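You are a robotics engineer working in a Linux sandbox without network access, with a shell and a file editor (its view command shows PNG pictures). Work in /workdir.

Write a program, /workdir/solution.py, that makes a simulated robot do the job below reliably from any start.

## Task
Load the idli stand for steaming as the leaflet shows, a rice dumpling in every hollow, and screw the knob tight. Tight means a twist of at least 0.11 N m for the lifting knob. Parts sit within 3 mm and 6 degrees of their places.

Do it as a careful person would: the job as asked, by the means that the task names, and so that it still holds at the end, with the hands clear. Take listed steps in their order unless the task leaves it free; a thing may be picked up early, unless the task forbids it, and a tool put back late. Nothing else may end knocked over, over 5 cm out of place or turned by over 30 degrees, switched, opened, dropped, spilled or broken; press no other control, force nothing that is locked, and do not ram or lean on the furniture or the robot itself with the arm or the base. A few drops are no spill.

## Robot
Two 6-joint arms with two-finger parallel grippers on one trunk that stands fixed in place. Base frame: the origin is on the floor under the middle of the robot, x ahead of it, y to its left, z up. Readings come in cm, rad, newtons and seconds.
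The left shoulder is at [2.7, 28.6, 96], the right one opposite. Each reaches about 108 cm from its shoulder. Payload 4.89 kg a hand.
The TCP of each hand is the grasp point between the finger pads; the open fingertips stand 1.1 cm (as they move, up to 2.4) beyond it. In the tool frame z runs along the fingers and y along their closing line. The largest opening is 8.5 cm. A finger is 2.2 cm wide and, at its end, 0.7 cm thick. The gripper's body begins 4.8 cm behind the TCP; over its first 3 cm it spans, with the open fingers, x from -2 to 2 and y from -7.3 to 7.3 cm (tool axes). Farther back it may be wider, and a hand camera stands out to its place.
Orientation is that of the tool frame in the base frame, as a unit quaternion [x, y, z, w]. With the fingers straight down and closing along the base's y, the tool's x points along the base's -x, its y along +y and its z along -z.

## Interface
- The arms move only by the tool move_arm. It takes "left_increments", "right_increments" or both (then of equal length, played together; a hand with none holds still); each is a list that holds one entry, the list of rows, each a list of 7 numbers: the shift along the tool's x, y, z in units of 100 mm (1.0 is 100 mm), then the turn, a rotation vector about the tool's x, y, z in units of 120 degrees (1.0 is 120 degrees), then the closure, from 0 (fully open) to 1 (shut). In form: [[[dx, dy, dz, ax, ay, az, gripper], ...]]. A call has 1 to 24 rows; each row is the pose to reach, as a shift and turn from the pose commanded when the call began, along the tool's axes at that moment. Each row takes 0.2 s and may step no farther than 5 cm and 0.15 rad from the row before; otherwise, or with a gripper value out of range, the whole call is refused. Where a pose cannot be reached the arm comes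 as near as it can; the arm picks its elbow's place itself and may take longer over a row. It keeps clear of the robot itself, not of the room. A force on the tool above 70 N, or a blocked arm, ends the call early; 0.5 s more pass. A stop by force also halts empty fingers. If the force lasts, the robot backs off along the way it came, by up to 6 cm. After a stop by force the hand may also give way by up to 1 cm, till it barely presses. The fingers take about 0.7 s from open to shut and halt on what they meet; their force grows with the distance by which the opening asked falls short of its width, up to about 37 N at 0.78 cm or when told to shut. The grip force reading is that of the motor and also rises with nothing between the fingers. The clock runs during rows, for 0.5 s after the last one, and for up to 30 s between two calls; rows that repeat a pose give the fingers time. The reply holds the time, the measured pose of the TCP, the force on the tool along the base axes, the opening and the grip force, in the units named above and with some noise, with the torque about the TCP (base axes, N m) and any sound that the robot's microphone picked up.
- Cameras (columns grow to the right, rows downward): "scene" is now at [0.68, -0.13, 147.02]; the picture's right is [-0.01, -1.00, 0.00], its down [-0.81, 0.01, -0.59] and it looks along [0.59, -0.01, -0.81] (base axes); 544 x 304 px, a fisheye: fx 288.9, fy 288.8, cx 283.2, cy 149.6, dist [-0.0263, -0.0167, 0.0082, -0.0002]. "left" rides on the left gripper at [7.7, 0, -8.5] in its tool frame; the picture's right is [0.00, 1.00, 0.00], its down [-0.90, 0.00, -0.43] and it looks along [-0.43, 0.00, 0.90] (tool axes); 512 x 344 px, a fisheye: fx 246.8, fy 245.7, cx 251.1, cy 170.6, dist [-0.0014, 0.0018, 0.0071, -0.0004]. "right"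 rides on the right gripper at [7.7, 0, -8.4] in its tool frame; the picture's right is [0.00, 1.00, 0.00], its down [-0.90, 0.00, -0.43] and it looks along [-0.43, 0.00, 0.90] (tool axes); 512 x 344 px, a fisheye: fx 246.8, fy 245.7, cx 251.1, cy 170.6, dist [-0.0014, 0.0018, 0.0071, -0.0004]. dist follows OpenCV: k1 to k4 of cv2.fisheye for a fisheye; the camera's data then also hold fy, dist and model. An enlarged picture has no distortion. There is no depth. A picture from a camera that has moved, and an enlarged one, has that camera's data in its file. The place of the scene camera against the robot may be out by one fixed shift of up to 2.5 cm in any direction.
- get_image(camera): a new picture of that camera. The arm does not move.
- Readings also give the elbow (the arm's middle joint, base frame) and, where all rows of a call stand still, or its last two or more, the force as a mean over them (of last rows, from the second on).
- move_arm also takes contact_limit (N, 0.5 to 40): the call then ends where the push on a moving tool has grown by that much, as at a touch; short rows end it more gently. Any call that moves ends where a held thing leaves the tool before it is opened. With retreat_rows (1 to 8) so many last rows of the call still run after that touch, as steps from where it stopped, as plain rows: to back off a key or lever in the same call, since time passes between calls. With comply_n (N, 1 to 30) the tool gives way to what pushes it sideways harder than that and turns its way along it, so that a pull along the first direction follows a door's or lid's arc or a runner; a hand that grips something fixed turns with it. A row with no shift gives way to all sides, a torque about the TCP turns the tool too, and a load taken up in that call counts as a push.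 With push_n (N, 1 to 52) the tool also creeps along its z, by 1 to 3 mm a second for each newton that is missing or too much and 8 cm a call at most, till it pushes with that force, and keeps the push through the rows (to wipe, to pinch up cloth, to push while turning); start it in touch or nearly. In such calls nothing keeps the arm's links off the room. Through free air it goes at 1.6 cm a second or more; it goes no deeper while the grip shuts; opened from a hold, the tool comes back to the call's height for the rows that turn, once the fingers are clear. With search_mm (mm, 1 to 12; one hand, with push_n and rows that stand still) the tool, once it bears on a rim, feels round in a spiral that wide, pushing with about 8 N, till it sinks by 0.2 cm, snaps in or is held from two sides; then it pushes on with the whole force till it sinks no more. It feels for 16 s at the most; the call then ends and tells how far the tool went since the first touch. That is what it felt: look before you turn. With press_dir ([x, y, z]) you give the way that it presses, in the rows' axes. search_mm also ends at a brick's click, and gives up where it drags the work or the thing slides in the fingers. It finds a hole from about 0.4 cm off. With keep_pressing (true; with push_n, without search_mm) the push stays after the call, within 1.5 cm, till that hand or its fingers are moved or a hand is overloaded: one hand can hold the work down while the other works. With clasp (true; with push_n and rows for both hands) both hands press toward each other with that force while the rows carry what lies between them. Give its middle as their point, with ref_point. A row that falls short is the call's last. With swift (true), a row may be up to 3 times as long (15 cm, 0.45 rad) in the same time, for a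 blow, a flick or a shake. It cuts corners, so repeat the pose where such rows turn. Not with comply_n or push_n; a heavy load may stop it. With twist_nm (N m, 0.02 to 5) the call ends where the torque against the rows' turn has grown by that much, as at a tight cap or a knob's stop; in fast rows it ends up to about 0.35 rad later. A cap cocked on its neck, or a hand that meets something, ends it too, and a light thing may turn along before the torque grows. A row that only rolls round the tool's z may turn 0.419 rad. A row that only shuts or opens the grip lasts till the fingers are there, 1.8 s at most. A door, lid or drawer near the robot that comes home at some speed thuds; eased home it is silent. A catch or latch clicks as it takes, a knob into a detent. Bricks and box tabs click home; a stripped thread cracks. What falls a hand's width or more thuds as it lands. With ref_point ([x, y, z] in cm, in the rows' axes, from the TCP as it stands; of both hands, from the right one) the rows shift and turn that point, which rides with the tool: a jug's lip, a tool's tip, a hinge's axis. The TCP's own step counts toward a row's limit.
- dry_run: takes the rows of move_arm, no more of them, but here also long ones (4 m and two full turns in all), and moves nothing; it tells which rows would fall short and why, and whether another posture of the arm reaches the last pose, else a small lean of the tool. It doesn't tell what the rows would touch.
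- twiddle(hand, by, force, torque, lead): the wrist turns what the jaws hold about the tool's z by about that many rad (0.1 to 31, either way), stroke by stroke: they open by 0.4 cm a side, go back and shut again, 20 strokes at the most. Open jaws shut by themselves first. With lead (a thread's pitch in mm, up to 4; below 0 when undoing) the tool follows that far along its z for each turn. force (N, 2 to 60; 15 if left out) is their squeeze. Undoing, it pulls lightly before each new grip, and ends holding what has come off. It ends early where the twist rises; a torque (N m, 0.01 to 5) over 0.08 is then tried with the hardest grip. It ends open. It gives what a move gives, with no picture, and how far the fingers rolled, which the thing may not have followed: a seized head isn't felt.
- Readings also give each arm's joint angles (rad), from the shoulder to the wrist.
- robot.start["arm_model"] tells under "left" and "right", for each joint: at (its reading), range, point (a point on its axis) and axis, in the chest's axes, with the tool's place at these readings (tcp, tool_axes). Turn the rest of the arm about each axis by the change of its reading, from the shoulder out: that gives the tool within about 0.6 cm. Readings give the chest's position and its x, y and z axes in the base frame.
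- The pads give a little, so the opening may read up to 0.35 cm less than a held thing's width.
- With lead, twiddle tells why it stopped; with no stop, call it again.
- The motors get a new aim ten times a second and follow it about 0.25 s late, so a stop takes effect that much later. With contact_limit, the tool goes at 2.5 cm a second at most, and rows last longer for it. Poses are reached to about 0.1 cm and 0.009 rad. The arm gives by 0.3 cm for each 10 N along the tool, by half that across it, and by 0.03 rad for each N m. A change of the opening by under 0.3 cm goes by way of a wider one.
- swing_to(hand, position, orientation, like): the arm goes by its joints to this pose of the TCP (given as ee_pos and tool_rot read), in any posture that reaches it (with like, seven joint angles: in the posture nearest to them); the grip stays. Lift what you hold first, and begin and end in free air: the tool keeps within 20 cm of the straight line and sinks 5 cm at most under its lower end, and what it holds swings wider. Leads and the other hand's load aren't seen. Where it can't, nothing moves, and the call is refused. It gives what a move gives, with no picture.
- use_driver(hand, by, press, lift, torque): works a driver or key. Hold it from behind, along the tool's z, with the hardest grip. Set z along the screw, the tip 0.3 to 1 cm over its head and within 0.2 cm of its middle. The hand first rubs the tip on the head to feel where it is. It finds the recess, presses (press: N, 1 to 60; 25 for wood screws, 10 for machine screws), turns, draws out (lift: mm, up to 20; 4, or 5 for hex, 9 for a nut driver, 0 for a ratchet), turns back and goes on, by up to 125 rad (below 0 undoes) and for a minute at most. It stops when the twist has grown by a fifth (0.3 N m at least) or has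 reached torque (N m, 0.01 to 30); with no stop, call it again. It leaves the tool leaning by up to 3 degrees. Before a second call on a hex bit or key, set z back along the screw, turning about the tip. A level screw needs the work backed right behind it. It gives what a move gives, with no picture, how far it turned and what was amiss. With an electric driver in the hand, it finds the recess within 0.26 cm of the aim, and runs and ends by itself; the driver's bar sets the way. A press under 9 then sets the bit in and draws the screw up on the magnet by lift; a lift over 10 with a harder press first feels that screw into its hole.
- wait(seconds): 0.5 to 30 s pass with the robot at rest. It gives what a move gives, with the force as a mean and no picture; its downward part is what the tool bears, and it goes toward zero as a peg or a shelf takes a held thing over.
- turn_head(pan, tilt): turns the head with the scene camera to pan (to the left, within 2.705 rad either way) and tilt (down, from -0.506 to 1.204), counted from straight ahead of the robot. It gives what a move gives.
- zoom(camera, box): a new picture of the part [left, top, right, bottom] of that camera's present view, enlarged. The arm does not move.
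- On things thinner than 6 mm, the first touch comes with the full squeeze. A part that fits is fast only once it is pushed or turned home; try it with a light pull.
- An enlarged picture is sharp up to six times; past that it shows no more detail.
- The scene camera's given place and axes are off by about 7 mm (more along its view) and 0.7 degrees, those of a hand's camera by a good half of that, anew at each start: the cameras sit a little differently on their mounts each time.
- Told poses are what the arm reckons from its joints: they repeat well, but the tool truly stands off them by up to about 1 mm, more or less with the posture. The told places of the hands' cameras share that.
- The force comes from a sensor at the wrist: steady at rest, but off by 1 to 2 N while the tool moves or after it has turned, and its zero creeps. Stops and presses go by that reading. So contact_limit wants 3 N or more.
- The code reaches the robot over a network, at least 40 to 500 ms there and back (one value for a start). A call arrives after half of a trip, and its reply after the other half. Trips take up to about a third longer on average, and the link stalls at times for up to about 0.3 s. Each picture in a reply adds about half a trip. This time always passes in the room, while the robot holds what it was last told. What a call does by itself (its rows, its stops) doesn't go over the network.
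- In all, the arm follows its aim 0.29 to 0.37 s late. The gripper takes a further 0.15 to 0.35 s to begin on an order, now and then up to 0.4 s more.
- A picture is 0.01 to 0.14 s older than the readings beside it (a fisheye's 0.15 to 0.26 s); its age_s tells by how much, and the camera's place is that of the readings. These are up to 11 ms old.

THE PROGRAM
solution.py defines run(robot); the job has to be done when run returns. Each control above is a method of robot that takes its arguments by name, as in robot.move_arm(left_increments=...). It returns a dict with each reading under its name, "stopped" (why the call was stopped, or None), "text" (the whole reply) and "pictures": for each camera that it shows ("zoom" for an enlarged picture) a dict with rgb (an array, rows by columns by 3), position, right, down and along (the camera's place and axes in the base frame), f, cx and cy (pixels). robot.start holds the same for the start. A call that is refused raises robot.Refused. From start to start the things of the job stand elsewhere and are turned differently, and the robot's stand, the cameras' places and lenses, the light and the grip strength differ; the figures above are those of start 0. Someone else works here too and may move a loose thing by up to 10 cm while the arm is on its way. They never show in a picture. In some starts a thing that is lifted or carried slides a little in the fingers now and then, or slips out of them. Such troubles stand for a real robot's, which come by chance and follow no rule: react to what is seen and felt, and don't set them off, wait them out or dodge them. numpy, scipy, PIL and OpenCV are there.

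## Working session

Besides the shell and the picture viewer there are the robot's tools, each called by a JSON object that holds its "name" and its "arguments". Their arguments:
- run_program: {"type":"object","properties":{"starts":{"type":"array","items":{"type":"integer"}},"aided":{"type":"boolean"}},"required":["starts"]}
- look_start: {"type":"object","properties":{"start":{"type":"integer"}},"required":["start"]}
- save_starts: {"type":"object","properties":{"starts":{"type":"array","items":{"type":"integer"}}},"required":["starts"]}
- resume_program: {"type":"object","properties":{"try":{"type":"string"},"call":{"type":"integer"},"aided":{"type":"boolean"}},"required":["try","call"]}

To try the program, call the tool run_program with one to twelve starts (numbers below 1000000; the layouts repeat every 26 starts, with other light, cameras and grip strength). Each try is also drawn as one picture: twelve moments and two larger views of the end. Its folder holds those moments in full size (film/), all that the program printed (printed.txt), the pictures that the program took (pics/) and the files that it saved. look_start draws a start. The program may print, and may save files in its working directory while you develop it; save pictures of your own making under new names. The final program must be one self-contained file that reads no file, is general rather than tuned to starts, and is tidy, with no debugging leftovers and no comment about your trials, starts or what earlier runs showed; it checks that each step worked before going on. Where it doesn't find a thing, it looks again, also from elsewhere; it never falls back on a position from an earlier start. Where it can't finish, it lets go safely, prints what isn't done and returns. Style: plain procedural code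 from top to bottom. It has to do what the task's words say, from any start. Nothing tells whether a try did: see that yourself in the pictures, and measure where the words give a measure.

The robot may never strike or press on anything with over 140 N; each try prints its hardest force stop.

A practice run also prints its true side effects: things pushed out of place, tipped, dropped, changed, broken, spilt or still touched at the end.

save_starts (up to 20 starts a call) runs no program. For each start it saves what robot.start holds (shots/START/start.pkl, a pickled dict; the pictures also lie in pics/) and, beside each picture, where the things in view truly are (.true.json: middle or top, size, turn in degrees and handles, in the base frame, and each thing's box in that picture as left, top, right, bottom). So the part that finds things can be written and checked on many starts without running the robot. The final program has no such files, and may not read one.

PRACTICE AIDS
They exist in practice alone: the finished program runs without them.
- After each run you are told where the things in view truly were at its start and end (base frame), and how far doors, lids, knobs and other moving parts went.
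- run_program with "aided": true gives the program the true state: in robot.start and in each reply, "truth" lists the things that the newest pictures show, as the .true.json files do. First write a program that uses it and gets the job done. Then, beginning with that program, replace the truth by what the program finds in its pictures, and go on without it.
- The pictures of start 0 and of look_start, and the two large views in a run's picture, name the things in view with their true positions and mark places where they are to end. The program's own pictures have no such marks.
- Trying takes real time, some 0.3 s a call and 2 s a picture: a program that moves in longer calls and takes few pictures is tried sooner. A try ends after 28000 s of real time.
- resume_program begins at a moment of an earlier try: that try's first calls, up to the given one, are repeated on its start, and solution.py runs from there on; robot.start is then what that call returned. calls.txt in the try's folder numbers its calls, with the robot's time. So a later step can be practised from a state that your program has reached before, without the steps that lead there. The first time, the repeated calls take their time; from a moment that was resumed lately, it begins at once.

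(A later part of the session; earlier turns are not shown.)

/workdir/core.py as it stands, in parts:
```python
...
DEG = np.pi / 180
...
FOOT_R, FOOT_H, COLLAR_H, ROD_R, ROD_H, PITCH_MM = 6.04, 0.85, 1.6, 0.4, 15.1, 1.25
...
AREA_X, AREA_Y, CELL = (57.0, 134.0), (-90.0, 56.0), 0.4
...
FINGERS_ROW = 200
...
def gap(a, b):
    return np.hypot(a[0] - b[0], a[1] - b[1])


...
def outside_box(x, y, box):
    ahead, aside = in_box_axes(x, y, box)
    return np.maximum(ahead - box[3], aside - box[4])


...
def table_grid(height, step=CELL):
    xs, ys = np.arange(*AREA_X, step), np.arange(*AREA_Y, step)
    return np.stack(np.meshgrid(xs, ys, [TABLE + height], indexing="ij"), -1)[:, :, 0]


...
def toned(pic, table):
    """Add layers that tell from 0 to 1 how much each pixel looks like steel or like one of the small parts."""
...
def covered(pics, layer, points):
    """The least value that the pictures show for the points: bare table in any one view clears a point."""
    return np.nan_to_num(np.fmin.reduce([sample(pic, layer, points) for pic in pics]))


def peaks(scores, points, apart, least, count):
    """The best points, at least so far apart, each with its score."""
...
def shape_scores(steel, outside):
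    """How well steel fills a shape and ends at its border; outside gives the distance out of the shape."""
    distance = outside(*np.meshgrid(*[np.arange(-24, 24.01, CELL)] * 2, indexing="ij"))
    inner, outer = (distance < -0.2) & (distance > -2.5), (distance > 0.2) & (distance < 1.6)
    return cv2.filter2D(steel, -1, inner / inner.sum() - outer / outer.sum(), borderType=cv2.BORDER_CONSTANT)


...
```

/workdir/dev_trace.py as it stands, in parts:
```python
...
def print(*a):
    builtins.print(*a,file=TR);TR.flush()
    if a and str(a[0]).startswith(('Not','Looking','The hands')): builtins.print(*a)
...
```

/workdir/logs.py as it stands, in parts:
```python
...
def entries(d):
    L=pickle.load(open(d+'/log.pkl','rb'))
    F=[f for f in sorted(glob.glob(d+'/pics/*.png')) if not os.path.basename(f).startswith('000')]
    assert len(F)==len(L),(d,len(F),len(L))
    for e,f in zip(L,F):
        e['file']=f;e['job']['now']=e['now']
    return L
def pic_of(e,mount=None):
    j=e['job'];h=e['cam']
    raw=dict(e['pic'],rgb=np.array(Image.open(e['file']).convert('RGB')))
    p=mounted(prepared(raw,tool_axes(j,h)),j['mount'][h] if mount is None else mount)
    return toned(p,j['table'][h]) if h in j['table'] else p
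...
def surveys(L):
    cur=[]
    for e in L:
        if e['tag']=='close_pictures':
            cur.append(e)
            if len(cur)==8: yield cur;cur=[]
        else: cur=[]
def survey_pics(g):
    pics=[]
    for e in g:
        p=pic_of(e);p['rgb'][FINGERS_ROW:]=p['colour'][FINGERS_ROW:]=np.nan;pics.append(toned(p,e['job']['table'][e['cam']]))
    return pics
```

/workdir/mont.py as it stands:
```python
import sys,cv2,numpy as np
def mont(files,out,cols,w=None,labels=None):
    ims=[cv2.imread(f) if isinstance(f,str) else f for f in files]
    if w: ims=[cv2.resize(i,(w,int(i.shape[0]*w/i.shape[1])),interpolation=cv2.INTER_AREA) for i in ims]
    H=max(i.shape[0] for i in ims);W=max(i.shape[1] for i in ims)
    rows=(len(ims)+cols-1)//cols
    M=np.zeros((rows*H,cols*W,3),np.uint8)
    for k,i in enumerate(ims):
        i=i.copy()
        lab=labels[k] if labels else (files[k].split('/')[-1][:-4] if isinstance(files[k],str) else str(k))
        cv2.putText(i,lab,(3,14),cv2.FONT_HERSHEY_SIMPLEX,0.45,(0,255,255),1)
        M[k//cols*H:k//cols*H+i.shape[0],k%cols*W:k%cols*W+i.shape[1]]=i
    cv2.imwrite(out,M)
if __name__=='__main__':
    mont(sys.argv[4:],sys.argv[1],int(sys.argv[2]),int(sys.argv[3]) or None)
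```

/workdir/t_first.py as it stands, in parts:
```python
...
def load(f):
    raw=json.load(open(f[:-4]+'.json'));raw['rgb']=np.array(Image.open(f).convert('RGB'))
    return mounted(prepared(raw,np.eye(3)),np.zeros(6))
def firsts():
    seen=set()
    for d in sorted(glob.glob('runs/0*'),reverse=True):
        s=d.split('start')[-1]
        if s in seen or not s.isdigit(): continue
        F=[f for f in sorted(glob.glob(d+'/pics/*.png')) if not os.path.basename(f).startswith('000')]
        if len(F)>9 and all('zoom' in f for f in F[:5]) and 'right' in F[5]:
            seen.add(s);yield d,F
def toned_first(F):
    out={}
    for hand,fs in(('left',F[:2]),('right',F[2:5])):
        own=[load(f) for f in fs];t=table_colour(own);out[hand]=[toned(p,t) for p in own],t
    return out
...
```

```bash
cd /workdir && cat > t_first3.py <<'EOF'
from t_first import *
import logs,pickle
def box(pics,hd,hw,h):
    grid=table_grid(h);steel=covered(pics,'steel',grid);found=[]
    for turn in np.arange(-18,19,3)*DEG:
        out=lambda x,y:outside_box(x,y,[0,0,turn,hd,hw])
        sc=shape_scores(steel,out)
        D=out(*np.meshgrid(*[np.arange(-24,24.01,CELL)]*2,indexing='ij'))<-0.2
        fill=cv2.filter2D(steel,-1,D/D.sum(),borderType=cv2.BORDER_CONSTANT)
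        for at,s in peaks(sc,grid,22,0,3):
            i=np.unravel_index(np.argmin(np.linalg.norm(grid-at,axis=-1)),sc.shape)
            found.append((s,at[0],at[1],turn/DEG,fill[i]))
    a=max(found);b=max(f for f in found if gap(f[1:],a[1:])>20)
    return '%.2f(%3.0f %3.0f %3.0f f%.2f) '%a+'%.2f(%3.0f %3.0f %3.0f f%.2f)'%b
def job(x):
    d,F=x
    T=toned_first(F);L,R=T['left'][0],T['right'][0]
    s=d[5:].ljust(14)+' first '+box(L+R,9.65,21,0)
    if os.path.exists(d+'/log.pkl'):
        for g in logs.surveys(logs.entries(d)):
            P=logs.survey_pics(g);s+=' | close '+box(P,9.65,21,0)+' | tray '+box(P,10,10,1.0)
            sc=shape_scores(covered(P,'steel',table_grid(FOOT_H)),lambda x,y:np.hypot(x,y)-FOOT_R)
            s+=' | foot '+' '.join('%.2f'%v for p,v in peaks(sc,table_grid(0),1.7*FOOT_R,0,2));break
    return s
from multiprocessing import Pool
with Pool(os.cpu_count()) as p:
    for s in p.imap(job,list(firsts())): print(s,flush=True)
EOF
nproc; python3 t_first3.py
```

```text
2
036_start1017  first 0.58(113 -27   9 f0.92) 0.42( 75 -36   0 f0.50)
036_start1016  first 0.67(114 -13   0 f0.90) 0.47( 75 -26   3 f0.54)
036_start1015  first 0.67(110 -11   3 f0.94) 0.34( 78 -36  -3 f0.47)
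036_start1014  first 0.65(121  -7  -9 f0.97) 0.45( 81 -31  -3 f0.53)
036_start1013  first 0.61(113  -1   0 f0.97) 0.49( 75 -27   0 f0.56)
036_start1012  first 0.63(111  -1   0 f0.97) 0.43( 75 -28  -6 f0.50)
036_start1011  first 0.54(113 -16   0 f0.90) 0.36( 76 -31   3 f0.38)
036_start1010  first 0.66(113  -7  -6 f0.96) 0.46( 75 -27   0 f0.47)
035_start1009  first 0.63(113 -18   3 f0.92) 0.44( 76 -32   0 f0.48)
035_start1008  first 0.70(113 -13   3 f0.94) 0.43( 76 -31   0 f0.47)
035_start1007  first 0.68(116 -10   6 f0.95) 0.42( 75 -27   0 f0.51)
035_start1006  first 0.70(114 -11   3 f0.95) 0.41( 76 -31  -3 f0.46)
035_start1005  first 0.69(113  -6  -3 f0.96) 0.39( 75 -32   3 f0.45)
035_start1004  first 0.61(109  -4  -3 f0.94) 0.41( 76 -26  -3 f0.54)
035_start1003  first 0.65(118  -9 -18 f0.97) 0.39( 81 -26   0 f0.53)
035_start1002  first 0.62( 75 -36   0 f0.61) 0.56(113 -11  -3 f0.96)
035_start1001  first 0.63(115 -11   3 f0.94) 0.42( 75 -32   3 f0.65)
035_start1000  first 0.68(113  -8   3 f0.97) 0.40( 77 -32  -6 f0.51)
034_start71    first 0.65(115 -10   6 f0.94) 0.46( 75 -27   0 f0.54) | close 0.72(115 -10   6 f0.93) 0.45( 74 -27   3 f0.51) | tray 0.85( 74 -37   0 f0.95) 0.53(115 -21   3 f0.94) | foot 0.68 0.59
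034_start70    first 0.59(113 -10   3 f0.95) 0.45( 75 -52   0 f0.49) | close 0.70(114 -10   3 f0.93) 0.41( 75 -32   0 f0.50) | tray 0.92( 74 -42   0 f0.97) 0.50( 67 -80   3 f0.77) | foot 0.65 0.63
034_start69    first 0.68(111  -6  -6 f0.97) 0.45( 74 -31   3 f0.46) | close 0.72(112  -6  -3 f0.92) 0.40( 74 -32   0 f0.47) | tray 0.93( 74 -42   0 f0.98) 0.58(111 -17  -6 f0.91) | foot 0.87 0.56
034_start68    first 0.68(109  -5  -3 f0.94) 0.41( 75 -26   3 f0.51) | close 0.70(109  -5   0 f0.89) 0.40( 75 -27   0 f0.48) | tray 0.87( 74 -38   0 f0.97) 0.56(109   6   0 f0.91) | foot 0.71 0.47
034_start67    first 0.58(117  -8 -18 f0.98) 0.44( 81 -26   0 f0.56) | close 0.63(117  -9 -18 f0.95) 0.46( 79 -26   3 f0.50) | tray 0.82( 80 -37   0 f0.93) 0.62(113 -20 -18 f0.91) | foot 0.48 0.44
034_start66    first 0.64(113 -11  -6 f0.95) 0.54( 75 -36   0 f0.57) | close 0.74(113 -12  -3 f0.95) 0.56( 74 -37   0 f0.60) | tray 0.95( 74 -47   0 f0.98) 0.58(111 -23  -6 f0.94) | foot 0.80 0.62
033_start65    first 0.64(115 -11   3 f0.91) 0.43( 75 -32   3 f0.63) | close 0.69(115 -11   3 f0.90) 0.46( 74 -32   6 f0.62) | tray 0.89( 75 -42   0 f0.98) 0.53(114 -22   3 f0.92) | foot 0.71 0.71
033_start64    first 0.66(113  -8   3 f0.96) 0.40( 77 -32  -6 f0.52) | close 0.78(112  -8   3 f0.96) 0.41( 76 -32  -6 f0.55) | tray 0.93( 75 -42   0 f0.97) 0.58(111   4   6 f0.95) | foot 0.83 0.59
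033_start60    first 0.67(110 -10   0 f0.96) 0.41( 75 -32   3 f0.47) | close 0.75(111 -10   0 f0.94) 0.43( 74 -32   3 f0.48) | tray 0.92( 75 -42   0 f0.98) 0.55(110   2   0 f0.94) | foot 0.64 0.44
029_start63    first 0.57(113 -17  15 f0.95) 0.50( 75 -32   3 f0.62) | close 0.72(113 -18  15 f0.96) 0.47( 75 -32   3 f0.63) | tray 0.86( 75 -42   0 f0.98) 0.61(110  -7  18 f0.92) | foot 0.82 0.46
029_start62    first 0.68(118 -10  -6 f0.97) 0.53( 81 -27   0 f0.56) | close 0.69(116  -9  -6 f0.96) 0.48( 79 -26   3 f0.51) | tray 0.91( 79 -37   0 f0.95) 0.57(114 -21  -6 f0.94) | foot 0.57 0.44
029_start61    first 0.64(121 -12  -9 f0.93) 0.38( 82 -26   0 f0.50) | close 0.61(120 -11  -9 f0.94) 0.42( 81 -27  -3 f0.50) | tray 0.86( 80 -38   0 f0.94) 0.54( 67 -80   3 f0.92) | foot 0.77 0.52
026_start59    first 0.67(113 -11   6 f0.95) 0.37( 78 -33  -3 f0.47) | close 0.72(113 -10   6 f0.94) 0.40( 75 -32   3 f0.46) | tray 0.98( 76 -43   0 f0.99) 0.56(111   0   9 f0.94) | foot 0.68 0.62
026_start58    first 0.65(110  -5   6 f0.96) 0.38( 76 -27   0 f0.48) | close 0.77(109  -5   6 f0.95) 0.39( 75 -27   0 f0.46) | tray 0.91( 75 -37   0 f0.96) 0.59(110 -16   6 f0.93) | foot 0.81 0.57
026_start57    first 0.60(118 -27   0 f0.94) 0.43( 81 -36  -3 f0.47) | close 0.61(117 -27  -3 f0.97) 0.44( 79 -37   0 f0.51) | tray 0.98( 79 -47   0 f0.99) 0.51(116 -38  -3 f0.98) | foot 0.74 0.60
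026_start56    first 0.71(114  -0  -3 f0.98) 0.43( 78 -25  -3 f0.54) | close 0.73(114  -0  -3 f0.96) 0.45( 77 -26  -3 f0.49) | tray 0.85( 76 -36  -3 f0.94) 0.60(113 -12  -6 f0.93) | foot 0.82 0.48
026_start55    first 0.52(114 -26   9 f0.95) 0.49( 75 -37   3 f0.54) | close 0.63(113 -26   9 f0.95) 0.48( 74 -37   0 f0.54) | tray 0.97( 74 -47   0 f0.99) 0.61(111 -15   9 f0.93) | foot 0.96 0.62
026_start22    first 0.67(112  -6  -6 f0.96) 0.41( 75 -27   0 f0.47) | close 0.68(113  -6  -6 f0.90) 0.43( 74 -27   3 f0.45) | tray 0.91( 74 -37   0 f0.95) 0.55(111 -18  -9 f0.86) | foot 0.89 0.47
025_start9     first 0.70(119 -11  -6 f0.95) 0.41( 81 -27   0 f0.56) | close 0.64(120 -11  -9 f0.95) 0.43( 80 -27  -3 f0.51) | tray 0.88( 79 -38   0 f0.96) 0.56(117 -22  -9 f0.94) | foot 0.76 0.57
025_start8     first 0.67(110 -10   0 f0.93) 0.44( 74 -32   3 f0.46) | close 0.73(111 -10   0 f0.91) 0.42( 73 -32   3 f0.44) | tray 0.91( 74 -42   0 f0.97) 0.57(110 -21  -3 f0.92) | foot 0.64 0.50
025_start7     first 0.66(112 -10   6 f0.94) 0.38( 77 -32  -3 f0.47) | close 0.70(113 -10   6 f0.92) 0.41( 77 -32  -3 f0.48) | tray 0.95( 76 -42   0 f0.98) 0.52(111   0   9 f0.91) | foot 0.53 0.51
025_start6     first 0.63(110  -5   6 f0.95) 0.41( 76 -27   0 f0.48) | close 0.76(109  -5   6 f0.94) 0.38( 74 -27   0 f0.44) | tray 0.86( 74 -38   0 f0.94) 0.60(109 -16   3 f0.94) | foot 0.73 0.53
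024_start5     first 0.63(117 -26  -3 f0.95) 0.41( 81 -36  -3 f0.53) | close 0.60(117 -26  -3 f0.96) 0.46( 80 -36   0 f0.51) | tray 0.96( 79 -47   0 f0.98) 0.50(116 -37  -3 f0.97) | foot 0.68 0.56
024_start4     first 0.68(114   0  -3 f0.96) 0.50( 77 -25  -3 f0.57) | close 0.68(114   0  -3 f0.91) 0.45( 77 -26  -6 f0.49) | tray 0.85( 75 -36  -3 f0.93) 0.59(113 -12  -6 f0.87) | foot 0.49 0.48
024_start3     first 0.60(114 -26   9 f0.97) 0.41( 75 -37   0 f0.53) | close 0.66(113 -27   9 f0.96) 0.47( 74 -37   0 f0.53) | tray 0.95( 74 -48   0 f0.98) 0.64(111 -15   9 f0.95) | foot 0.96 0.63
024_start2     first 0.66(113 -13  -3 f0.92) 0.44( 74 -26   3 f0.54) | close 0.74(113 -13  -3 f0.93) 0.45( 74 -27   0 f0.52) | tray 0.88( 74 -37   0 f0.97) 0.56( 67 -80   3 f0.92) | foot 0.71 0.49
024_start1     first 0.70(111 -10   3 f0.96) 0.37( 78 -36   3 f0.47) | close 0.77(111 -10   3 f0.95) 0.44( 77 -57   0 f0.48) | tray 0.88( 77 -46   0 f0.97) 0.53(111 -22   3 f0.93) | foot 0.63 0.59
024_start0     first 0.66(121  -7  -9 f0.95) 0.45( 82 -31  -3 f0.54) | close 0.65(121  -7  -9 f0.96) 0.51( 79 -32   3 f0.58) | tray 0.94( 79 -42   0 f0.99) 0.59(118 -18  -9 f0.95) | foot 0.94 0.51
023_start54    first 0.60(114 -14   0 f0.93) 0.43( 75 -27   3 f0.58) | close 0.73(113 -13  -3 f0.92) 0.43( 74 -27   0 f0.50) | tray 0.88( 74 -38   0 f0.96) 0.54(113  -2   0 f0.91) | foot 0.73 0.51
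023_start52    first 0.65(121  -7  -6 f0.98) 0.45( 82 -32  -3 f0.54) | close 0.64(120  -7  -6 f0.97) 0.46( 80 -32   0 f0.55) | tray 0.93( 80 -42   0 f0.99) 0.59(118 -18  -9 f0.95) | foot 0.71 0.45
023_start25    first 0.66(115  -1   0 f0.97) 0.44( 76 -26  -3 f0.53) | close 0.72(113  -1   0 f0.93) 0.44( 74 -27   0 f0.45) | tray 0.92( 74 -37   0 f0.96) 0.55(113 -12  -3 f0.89) | foot 0.89 0.48
023_start24    first 0.55(111  -2   0 f0.97) 0.42( 75 -28  -6 f0.55) | close 0.73(111  -1   0 f0.93) 0.40( 74 -28  -6 f0.50) | tray 0.82( 73 -38  -3 f0.94) 0.59(110 -12  -3 f0.90) | foot 0.75 0.47
023_start23    first 0.65(111 -15   3 f0.92) 0.41( 75 -32   3 f0.45) | close 0.72(111 -15   3 f0.90) 0.41( 74 -32   3 f0.44) | tray 0.95( 75 -42   0 f0.98) 0.55(110  -4   0 f0.90) | foot 0.80 0.51
023_start21    first 0.65(111 -18   0 f0.97) 0.45( 74 -32   0 f0.50) | close 0.74(111 -18   0 f0.95) 0.41( 74 -32   3 f0.48) | tray 0.94( 74 -42   0 f0.99) 0.60(111  -6   0 f0.93) | foot 0.91 0.61
022_start20    first 0.68(113 -13   6 f0.96) 0.49( 75 -32   0 f0.48) | close 0.73(113 -13   3 f0.95) 0.46( 75 -32   0 f0.48) | tray 0.95( 74 -42   0 f0.99) 0.55(113 -24   3 f0.96) | foot 0.62 0.50
022_start19    first 0.57(115 -10   6 f0.94) 0.46( 75 -27   0 f0.54) | close 0.74(115 -10   6 f0.94) 0.44( 73 -27   3 f0.51) | tray 0.88( 74 -38   0 f0.96) 0.56( 67 -80   3 f0.92) | foot 0.74 0.59
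022_start18    first 0.69(114 -11   3 f0.93) 0.39( 77 -32  -3 f0.48) | close 0.74(114 -11   3 f0.92) 0.39( 74 -32   3 f0.47) | tray 0.98( 75 -42   0 f0.99) 0.54(112   0   3 f0.91) | foot 0.75 0.64
022_start17    first 0.68(113  -6  -3 f0.96) 0.42( 75 -32   3 f0.44) | close 0.73(112  -6  -3 f0.92) 0.44( 74 -32   3 f0.44) | tray 0.96( 74 -42   0 f0.98) 0.55(111 -17  -6 f0.90) | foot 0.93 0.53
022_start15    first 0.71(119  -9 -18 f0.97) 0.36( 82 -26   0 f0.51) | close 0.66(118 -10 -18 f0.95) 0.44( 79 -27   3 f0.48) | tray 0.89( 79 -37   0 f0.97) 0.63(113 -20 -18 f0.92) | foot 0.53 0.45
022_start14    first 0.67(114 -12  -6 f0.96) 0.54( 75 -36   0 f0.56) | close 0.71(113 -11  -3 f0.94) 0.56( 75 -36   0 f0.61) | tray 0.96( 74 -47   0 f0.98) 0.54(111 -22  -9 f0.92) | foot 0.83 0.58
022_start13    first 0.71(115 -11   3 f0.97) 0.39( 76 -32   3 f0.64) | close 0.72(114 -10   3 f0.93) 0.45( 74 -32   6 f0.63) | tray 0.92( 75 -42   0 f0.99) 0.56(113   0   6 f0.94) | foot 0.85 0.55
022_start12    first 0.66(111  -7   6 f0.97) 0.42( 76 -32  -3 f0.59) | close 0.75(112  -7   3 f0.95) 0.43( 75 -32   0 f0.58) | tray 0.92( 75 -42   0 f0.98) 0.57(112 -19   3 f0.94) | foot 0.85 0.47
017_start11    first 0.57(114 -18  15 f0.97) 0.41( 75 -32   3 f0.57)
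017_start10    first 0.68(115 -10  -6 f0.94) 0.49( 79 -26   3 f0.55)
```

```bash
cd /workdir && cat > t_first4.py <<'EOF'
from t_first import *
import logs,pickle
def job(x):
    d,F=x
    if not os.path.exists(d+'/log.pkl'): return None
    E=logs.entries(d)
    for g in logs.surveys(E):
        st=g[0]['job']['stand'];s=d[5:].ljust(14)
        for layer in('steel','thing'):
            ok,bad=[],[]
            for e in g:
                p=logs.pic_of(e,np.zeros(6));p['rgb'][FINGERS_ROW:]=p['colour'][FINGERS_ROW:]=np.nan;p=toned(p,e['job']['table'][e['cam']])
                sc=shape_scores(covered([p],layer,table_grid(FOOT_H)),lambda x,y:np.hypot(x,y)-FOOT_R)
                for at,v in peaks(sc,table_grid(0),1.7*FOOT_R,0,3): (ok if gap(at,st)<3 else bad).append(v)
            s+=' | %s ok %s bad %.2f'%(layer,' '.join('%.2f'%v for v in sorted(ok)[::-1][:3]),max(bad))
        return s
from multiprocessing import Pool
with Pool(2) as p:
    for s in p.imap(job,list(firsts())):
        if s: print(s,flush=True)
EOF
python3 t_first4.py; grep -h "fit_mount" runs/02[2-9]*/trace.txt runs/03*/trace.txt | awk '{print $NF}' | sort | uniq -c
```

```text
034_start71    | steel ok 0.98 0.96 0.63 bad 0.54 | thing ok 0.96 0.96 0.51 bad 0.55
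034_start70    | steel ok 0.99 0.96 0.94 bad 0.48 | thing ok 0.99 0.97 0.95 bad 0.48
034_start69    | steel ok 0.99 0.97 0.96 bad 0.56 | thing ok 0.99 0.97 0.96 bad 0.54
034_start68    | steel ok 0.98 0.97 0.91 bad 0.56 | thing ok 0.97 0.94 0.74 bad 0.55
034_start67    | steel ok 0.99 0.96 0.94 bad 0.63 | thing ok 0.98 0.97 0.87 bad 0.56
034_start66    | steel ok 0.93 0.91 0.89 bad 0.58 | thing ok 0.97 0.96 0.91 bad 0.58
033_start65    | steel ok 0.97 0.97 0.95 bad 0.60 | thing ok 0.98 0.97 0.96 bad 0.58
033_start64    | steel ok 0.99 0.69 0.65 bad 0.56 | thing ok 0.98 0.60 0.50 bad 0.52
033_start60    | steel ok 0.98 0.97 0.95 bad 0.58 | thing ok 0.98 0.98 0.95 bad 0.56
029_start63    | steel ok 0.96 0.95 0.80 bad 0.61 | thing ok 0.98 0.97 0.81 bad 0.60
029_start62    | steel ok 0.99 0.95 0.92 bad 0.55 | thing ok 0.99 0.97 0.84 bad 0.56
029_start61    | steel ok 0.99 0.98 0.98 bad 0.60 | thing ok 0.98 0.97 0.97 bad 0.64
026_start59    | steel ok 0.99 0.97 0.97 bad 0.59 | thing ok 0.99 0.97 0.95 bad 0.61
026_start58    | steel ok 0.98 0.97 0.97 bad 0.59 | thing ok 0.98 0.95 0.93 bad 0.56
026_start57    | steel ok 0.99 0.94 0.94 bad 0.58 | thing ok 0.99 0.96 0.94 bad 0.60
026_start56    | steel ok 0.97 0.97 0.94 bad 0.63 | thing ok 0.98 0.97 0.88 bad 0.58
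026_start55    | steel ok 0.99 0.98 0.86 bad 0.57 | thing ok 0.99 0.98 0.74 bad 0.55
026_start22    | steel ok 0.98 0.97 0.96 bad 0.60 | thing ok 0.98 0.94 0.94 bad 0.61
025_start9     | steel ok 1.00 0.98 0.97 bad 0.61 | thing ok 0.99 0.98 0.97 bad 0.61
025_start8     | steel ok 0.98 0.98 0.97 bad 0.56 | thing ok 0.97 0.97 0.96 bad 0.56
025_start7     | steel ok 0.98 0.98 0.96 bad 0.62 | thing ok 0.99 0.96 0.95 bad 0.62
025_start6     | steel ok 0.98 0.98 0.97 bad 0.68 | thing ok 0.97 0.95 0.93 bad 0.57
024_start5     | steel ok 0.97 0.97 0.93 bad 0.56 | thing ok 0.98 0.98 0.95 bad 0.57
024_start4     | steel ok 0.97 0.97 0.96 bad 0.65 | thing ok 0.97 0.96 0.95 bad 0.58
024_start3     | steel ok 0.99 0.98 0.81 bad 0.57 | thing ok 0.98 0.96 0.68 bad 0.55
024_start2     | steel ok 0.98 0.97 0.90 bad 0.64 | thing ok 0.96 0.94 0.63 bad 0.61
024_start1     | steel ok 0.99 0.98 0.97 bad 0.57 | thing ok 0.98 0.97 0.96 bad 0.57
024_start0     | steel ok 0.98 0.90 0.71 bad 0.60 | thing ok 0.98 0.89 0.52 bad 0.62
023_start54    | steel ok 0.98 0.98 0.96 bad 0.67 | thing ok 0.99 0.98 0.74 bad 0.57
023_start52    | steel ok 0.99 0.97 0.89 bad 0.60 | thing ok 0.98 0.98 0.78 bad 0.60
023_start25    | steel ok 0.98 0.94 0.94 bad 0.57 | thing ok 0.98 0.87 0.86 bad 0.57
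023_start24    | steel ok 0.98 0.96 0.95 bad 0.60 | thing ok 0.98 0.97 0.92 bad 0.60
023_start23    | steel ok 0.99 0.99 0.98 bad 0.58 | thing ok 0.99 0.98 0.97 bad 0.59
023_start21    | steel ok 0.99 0.98 0.95 bad 0.59 | thing ok 0.99 0.98 0.94 bad 0.60
022_start20    | steel ok 0.98 0.98 0.98 bad 0.57 | thing ok 0.98 0.98 0.97 bad 0.57
022_start19    | steel ok 0.98 0.98 0.54 bad 0.56 | thing ok 0.97 0.94 0.46 bad 0.56
022_start18    | steel ok 0.98 0.97 0.97 bad 0.45 | thing ok 0.99 0.99 0.97 bad 0.47
022_start17    | steel ok 0.99 0.98 0.98 bad 0.56 | thing ok 0.98 0.98 0.96 bad 0.55
022_start15    | steel ok 0.99 0.98 0.94 bad 0.67 | thing ok 0.98 0.97 0.88 bad 0.56
022_start14    | steel ok 0.97 0.95 0.89 bad 0.58 | thing ok 0.99 0.97 0.90 bad 0.60
022_start13    | steel ok 0.99 0.98 0.96 bad 0.58 | thing ok 0.99 0.99 0.95 bad 0.56
022_start12    | steel ok 0.98 0.70 0.63 bad 0.57 | thing ok 0.99 0.56 0.53 bad 0.53
      1 0.67
      1 0.70
      5 0.72
      4 0.73
      3 0.74
      5 0.75
     10 0.76
      9 0.77
      6 0.78
     13 0.79
     13 0.80
     10 0.81
      2 0.82
      1 0.83
      1 0.84
```

```bash
cd /workdir && for r in 035_start1001 035_start1003 036_start1015; do echo == $r; cat runs/$r/printed.txt; python3 - <<EOF
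import glob,json,os
F=sorted(glob.glob('runs/$r/pics/*.json'))
C=[l.split() for l in open('runs/$r/calls.txt')]
P=[c for c in C if c[3] in('get_image','zoom')]
F=[f for f in F if not os.path.basename(f).startswith('000')]
print(len(F),len(P))
print(' '.join('%s:%s(%d,%d,%d)'%(c[0],os.path.basename(f)[:5],*json.load(open(f))['position']) for f,c in zip(F,P)))
EOF
done
```

```text
== 035_start1001
Looking again, as the fingers did not get hold of the plate.
The stand is loaded, and the knob took a twist of 0.19 N m.
85 85
3:004_z(35,34,116) 4:005_z(35,34,116) 5:006_z(35,-39,116) 6:007_z(35,-39,116) 7:008_z(35,-39,116) 9:011_r(77,1,100) 11:013_r(60,-19,97) 13:016_r(82,-32,99) 15:018_r(63,-18,110) 17:021_r(58,-23,106) 19:023_r(84,-21,107) 21:026_r(84,-46,106) 23:028_r(59,-45,106) 26:032_l(59,9,106) 28:035_l(83,9,106) 30:037_l(84,29,106) 32:040_l(58,29,107) 34:043_l(85,5,99) 36:045_l(63,-3,96) 38:048_l(64,-23,99) 40:050_l(65,-4,109) 43:054_l(58,-10,91) 49:062_l(76,-8,96) 54:068_l(76,-8,96) 58:074_r(68,-26,92) 64:081_r(85,-28,98) 69:088_r(85,-28,98) 72:092_r(77,-31,92) 78:099_r(78,-4,98) 83:105_r(78,-4,98) 86:109_r(76,-24,93) 92:116_r(71,-18,98) 97:122_r(71,-18,98) 100:125_r(89,-36,91) 106:132_r(75,-16,97) 111:138_r(75,-16,97) 115:143_l(76,4,91) 124:154_r(69,-17,102) 126:156_r(76,-28,102) 129:159_r(58,-23,107) 131:161_r(84,-21,106) 133:164_r(84,-46,106) 135:166_r(59,-45,107) 138:169_l(59,9,106) 140:171_l(83,9,106) 142:174_l(84,29,107) 144:176_l(58,29,107) 146:178_l(60,43,93) 148:180_l(61,30,95) 150:182_l(61,17,93) 153:186_r(70,8,94) 155:188_r(74,-3,96) 157:190_r(79,-15,94) 161:195_l(71,0,91) 167:201_l(75,-9,96) 174:209_l(75,-9,96) 182:218_l(76,-8,96) 186:223_r(64,-27,94) 192:229_r(80,-13,99) 197:235_r(80,-13,99) 200:238_r(51,-42,90) 206:244_r(76,-4,95) 211:250_r(76,-4,96) 214:253_r(99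,-45,87) 220:259_r(69,-18,93) 225:265_r(69,-18,93) 228:268_r(53,-23,91) 234:275_r(75,-16,97) 239:280_r(75,-17,97) 243:284_l(59,27,91) 249:291_l(76,-8,97) 254:296_l(76,-8,98) 258:300_r(91,-50,93) 264:307_r(78,-18,98) 269:312_r(78,-18,102) 273:316_r(67,-52,92) 279:323_r(78,-17,98) 284:328_r(78,-17,102) 287:331_r(53,-56,93) 293:338_r(71,-18,98) 298:343_r(71,-18,102) 301:346_r(84,-34,94) 307:352_r(76,-16,100) 312:357_r(76,-16,105) 315:361_r(78,-16,105)
== 035_start1003
Looking again, as the fingers did not get hold of the plate.
The stand is loaded, and the knob took a twist of 0.16 N m.
89 89
3:004_z(35,34,116) 4:005_z(35,34,116) 5:006_z(35,-39,116) 6:007_z(35,-39,116) 7:008_z(35,-39,116) 9:011_r(74,8,100) 11:013_r(60,-12,97) 13:016_r(83,-24,99) 15:018_r(62,-12,110) 17:021_r(58,-23,107) 19:023_r(84,-21,107) 21:026_r(84,-46,106) 23:028_r(59,-45,107) 26:032_l(59,9,106) 28:035_l(83,9,107) 30:037_l(84,29,106) 32:040_l(58,29,107) 34:043_l(86,11,99) 36:045_l(61,3,96) 38:048_l(69,-19,99) 40:050_l(63,2,110) 43:054_l(69,17,91) 52:066_r(68,-10,101) 54:069_r(76,-21,101) 56:071_r(58,-23,107) 58:074_r(84,-21,106) 60:076_r(84,-46,106) 62:079_r(59,-45,107) 65:083_l(59,9,106) 67:085_l(83,9,106) 69:087_l(84,29,106) 71:090_l(58,29,106) 73:092_l(89,43,93) 75:095_l(90,30,95) 77:097_l(90,17,93) 79:100_l(65,48,94) 81:102_l(66,35,95) 83:104_l(67,22,93) 85:107_l(72,33,93) 87:109_l(70,20,96) 89:111_l(68,7,94) 92:115_l(69,24,91) 98:122_l(73,-5,96) 103:128_l(73,-5,96) 107:133_r(84,-9,93) 113:140_r(77,4,98) 118:146_r(77,3,98) 121:149_r(85,-16,92) 127:156_r(85,-19,98) 132:162_r(85,-19,98) 135:165_r(74,-21,93) 141:172_r(70,-10,98) 146:178_r(70,-10,98) 149:181_r(61,-6,92) 155:187_r(74,-9,97) 162:196_r(74,-9,97) 166:200_l(87,32,91) 172:207_l(74,-2,96) 177:212_l(74,-2,96) 181:217_r(59,-12,93) 187:223_r(76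,4,98) 192:229_r(76,4,98) 195:232_r(68,-22,94) 201:238_r(79,-4,99) 206:244_r(79,-4,99) 215:254_r(80,4,96) 218:257_r(80,-32,93) 224:263_r(70,-10,98) 229:269_r(70,-10,98) 232:272_r(58,-20,91) 238:278_r(74,-9,97) 245:286_r(74,-9,96) 249:290_l(63,36,91) 255:297_l(73,-3,96) 262:305_l(73,-3,97) 271:314_l(73,-2,98) 275:318_r(86,-31,92) 281:325_r(76,-8,98) 286:330_r(76,-8,102) 289:333_r(94,-41,92) 295:340_r(77,-10,98) 300:345_r(77,-10,102) 303:348_r(82,-50,93) 309:354_r(70,-10,98) 314:360_r(70,-10,102) 317:363_r(87,-40,95) 323:369_r(75,-9,100) 328:374_r(75,-9,105) 331:377_r(77,-8,105)
== 036_start1015
Looking again, as the fingers did not get hold of the spacer.
The stand is loaded, and the knob took a twist of 0.17 N m.
88 88
3:004_z(35,34,116) 4:005_z(35,34,116) 5:006_z(35,-39,116) 6:007_z(35,-39,116) 7:008_z(35,-39,116) 9:011_r(79,4,99) 11:013_r(64,-16,97) 13:016_r(86,-29,100) 15:019_r(66,-15,110) 17:021_r(58,-23,107) 19:024_r(84,-21,107) 21:026_r(84,-46,107) 23:029_r(59,-45,107) 26:033_l(59,9,106) 28:035_l(83,9,107) 30:038_l(84,29,106) 32:040_l(58,29,106) 36:046_r(79,-13,98) 45:058_r(70,-14,101) 47:061_r(77,-24,101) 50:065_l(86,9,99) 52:068_l(63,0,96) 54:070_l(67,-20,99) 56:073_l(65,0,110) 60:078_l(60,7,91) 66:085_l(75,-6,96) 71:092_l(75,-6,96) 75:097_r(76,-27,92) 81:105_r(78,0,98) 86:111_r(78,0,98) 89:114_r(83,-24,92) 95:122_r(87,-23,98) 100:128_r(87,-23,98) 103:131_r(62,-22,92) 109:138_r(72,-14,98) 114:144_r(72,-14,98) 117:147_r(95,-44,90) 123:154_r(75,-12,96) 128:160_r(75,-12,96) 132:165_l(78,19,91) 138:171_l(75,-7,96) 143:177_l(75,-7,96) 151:186_l(75,-9,96) 155:190_r(78,-29,92) 161:197_r(78,0,98) 166:202_r(78,0,98) 169:206_r(63,-29,94) 175:212_r(81,-8,99) 180:218_r(81,-8,99) 183:221_r(52,-30,92) 189:228_r(72,-14,98) 194:233_r(72,-14,98) 197:237_r(51,-53,92) 205:245_r(70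,-14,107) 207:247_r(77,-24,107) 209:250_r(58,-23,107) 211:252_r(84,-21,107) 213:254_r(84,-46,107) 215:256_r(59,-45,107) 218:259_l(59,9,106) 220:261_l(83,9,107) 222:264_l(84,29,107) 224:266_l(58,29,106) 227:269_r(64,-49,93) 228:270_z(64,-49,93) 230:272_r(57,-60,96) 231:273_z(57,-60,96) 233:275_r(46,-68,94) 234:276_z(46,-68,94) 237:280_r(55,-58,91) 243:286_r(76,-12,97) 250:294_r(76,-12,97) 254:298_l(58,17,91) 260:304_l(77,-3,96) 265:310_l(77,-3,98) 269:314_r(77,-45,92) 275:321_r(79,-14,98) 280:326_r(79,-14,102) 284:330_r(85,-50,92) 290:336_r(78,-12,98) 295:342_r(78,-12,102) 298:345_r(72,-58,93) 304:351_r(72,-14,98) 309:357_r(72,-14,102) 312:360_r(66,-58,94) 318:366_r(77,-12,100) 323:371_r(77,-12,105) 326:374_r(79,-12,105)
```

```bash
cd /workdir && A=runs/035_start1001/pics B=runs/035_start1003/pics C=runs/036_start1015/pics; python3 mont.py /tmp/show.png 3 512 $A/043_left.png $A/143_left.png $A/195_left.png $B/035_left.png $B/054_left.png $B/115_left.png $C/237_right.png $C/273_zoom.png $C/280_right.png; sed -n 113,125p runs/035_start1001/calls.txt | tr '\n' ';'; echo;  sed -n 41,53p runs/035_start1003/calls.txt | tr '\n' ';'; echo; sed -n 195,206p runs/036_start1015/calls.txt | tr '\n' ';'
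```

```text
113 229.8 s move_arm;114 234.6 s move_arm;115 234.7 s get_image;116 236.4 s move_arm;117 239.3 s move_arm;118 241.3 s move_arm;119 243.3 s move_arm;120 245.3 s move_arm;121 247.1 s move_arm;122 251.5 s move_arm;123 255.5 s move_arm;124 255.6 s get_image;125 258.8 s move_arm;
41 72.5 s move_arm;42 75.7 s move_arm;43 75.8 s get_image;44 77.5 s move_arm;45 80.2 s move_arm;46 82.0 s move_arm;47 83.9 s move_arm;48 85.8 s move_arm;49 87.6 s move_arm;50 91.5 s move_arm;51 95.6 s move_arm;52 95.8 s get_image;53 98.9 s move_arm;
195 449.4 s move_arm;196 454.1 s move_arm;197 454.4 s get_image;198 456.9 s move_arm;199 459.9 s move_arm;200 462.0 s move_arm;201 464.1 s move_arm;202 466.4 s move_arm;203 468.4 s move_arm;204 473.1 s move_arm;205 473.5 s get_image;206 476.9 s move_arm;
```

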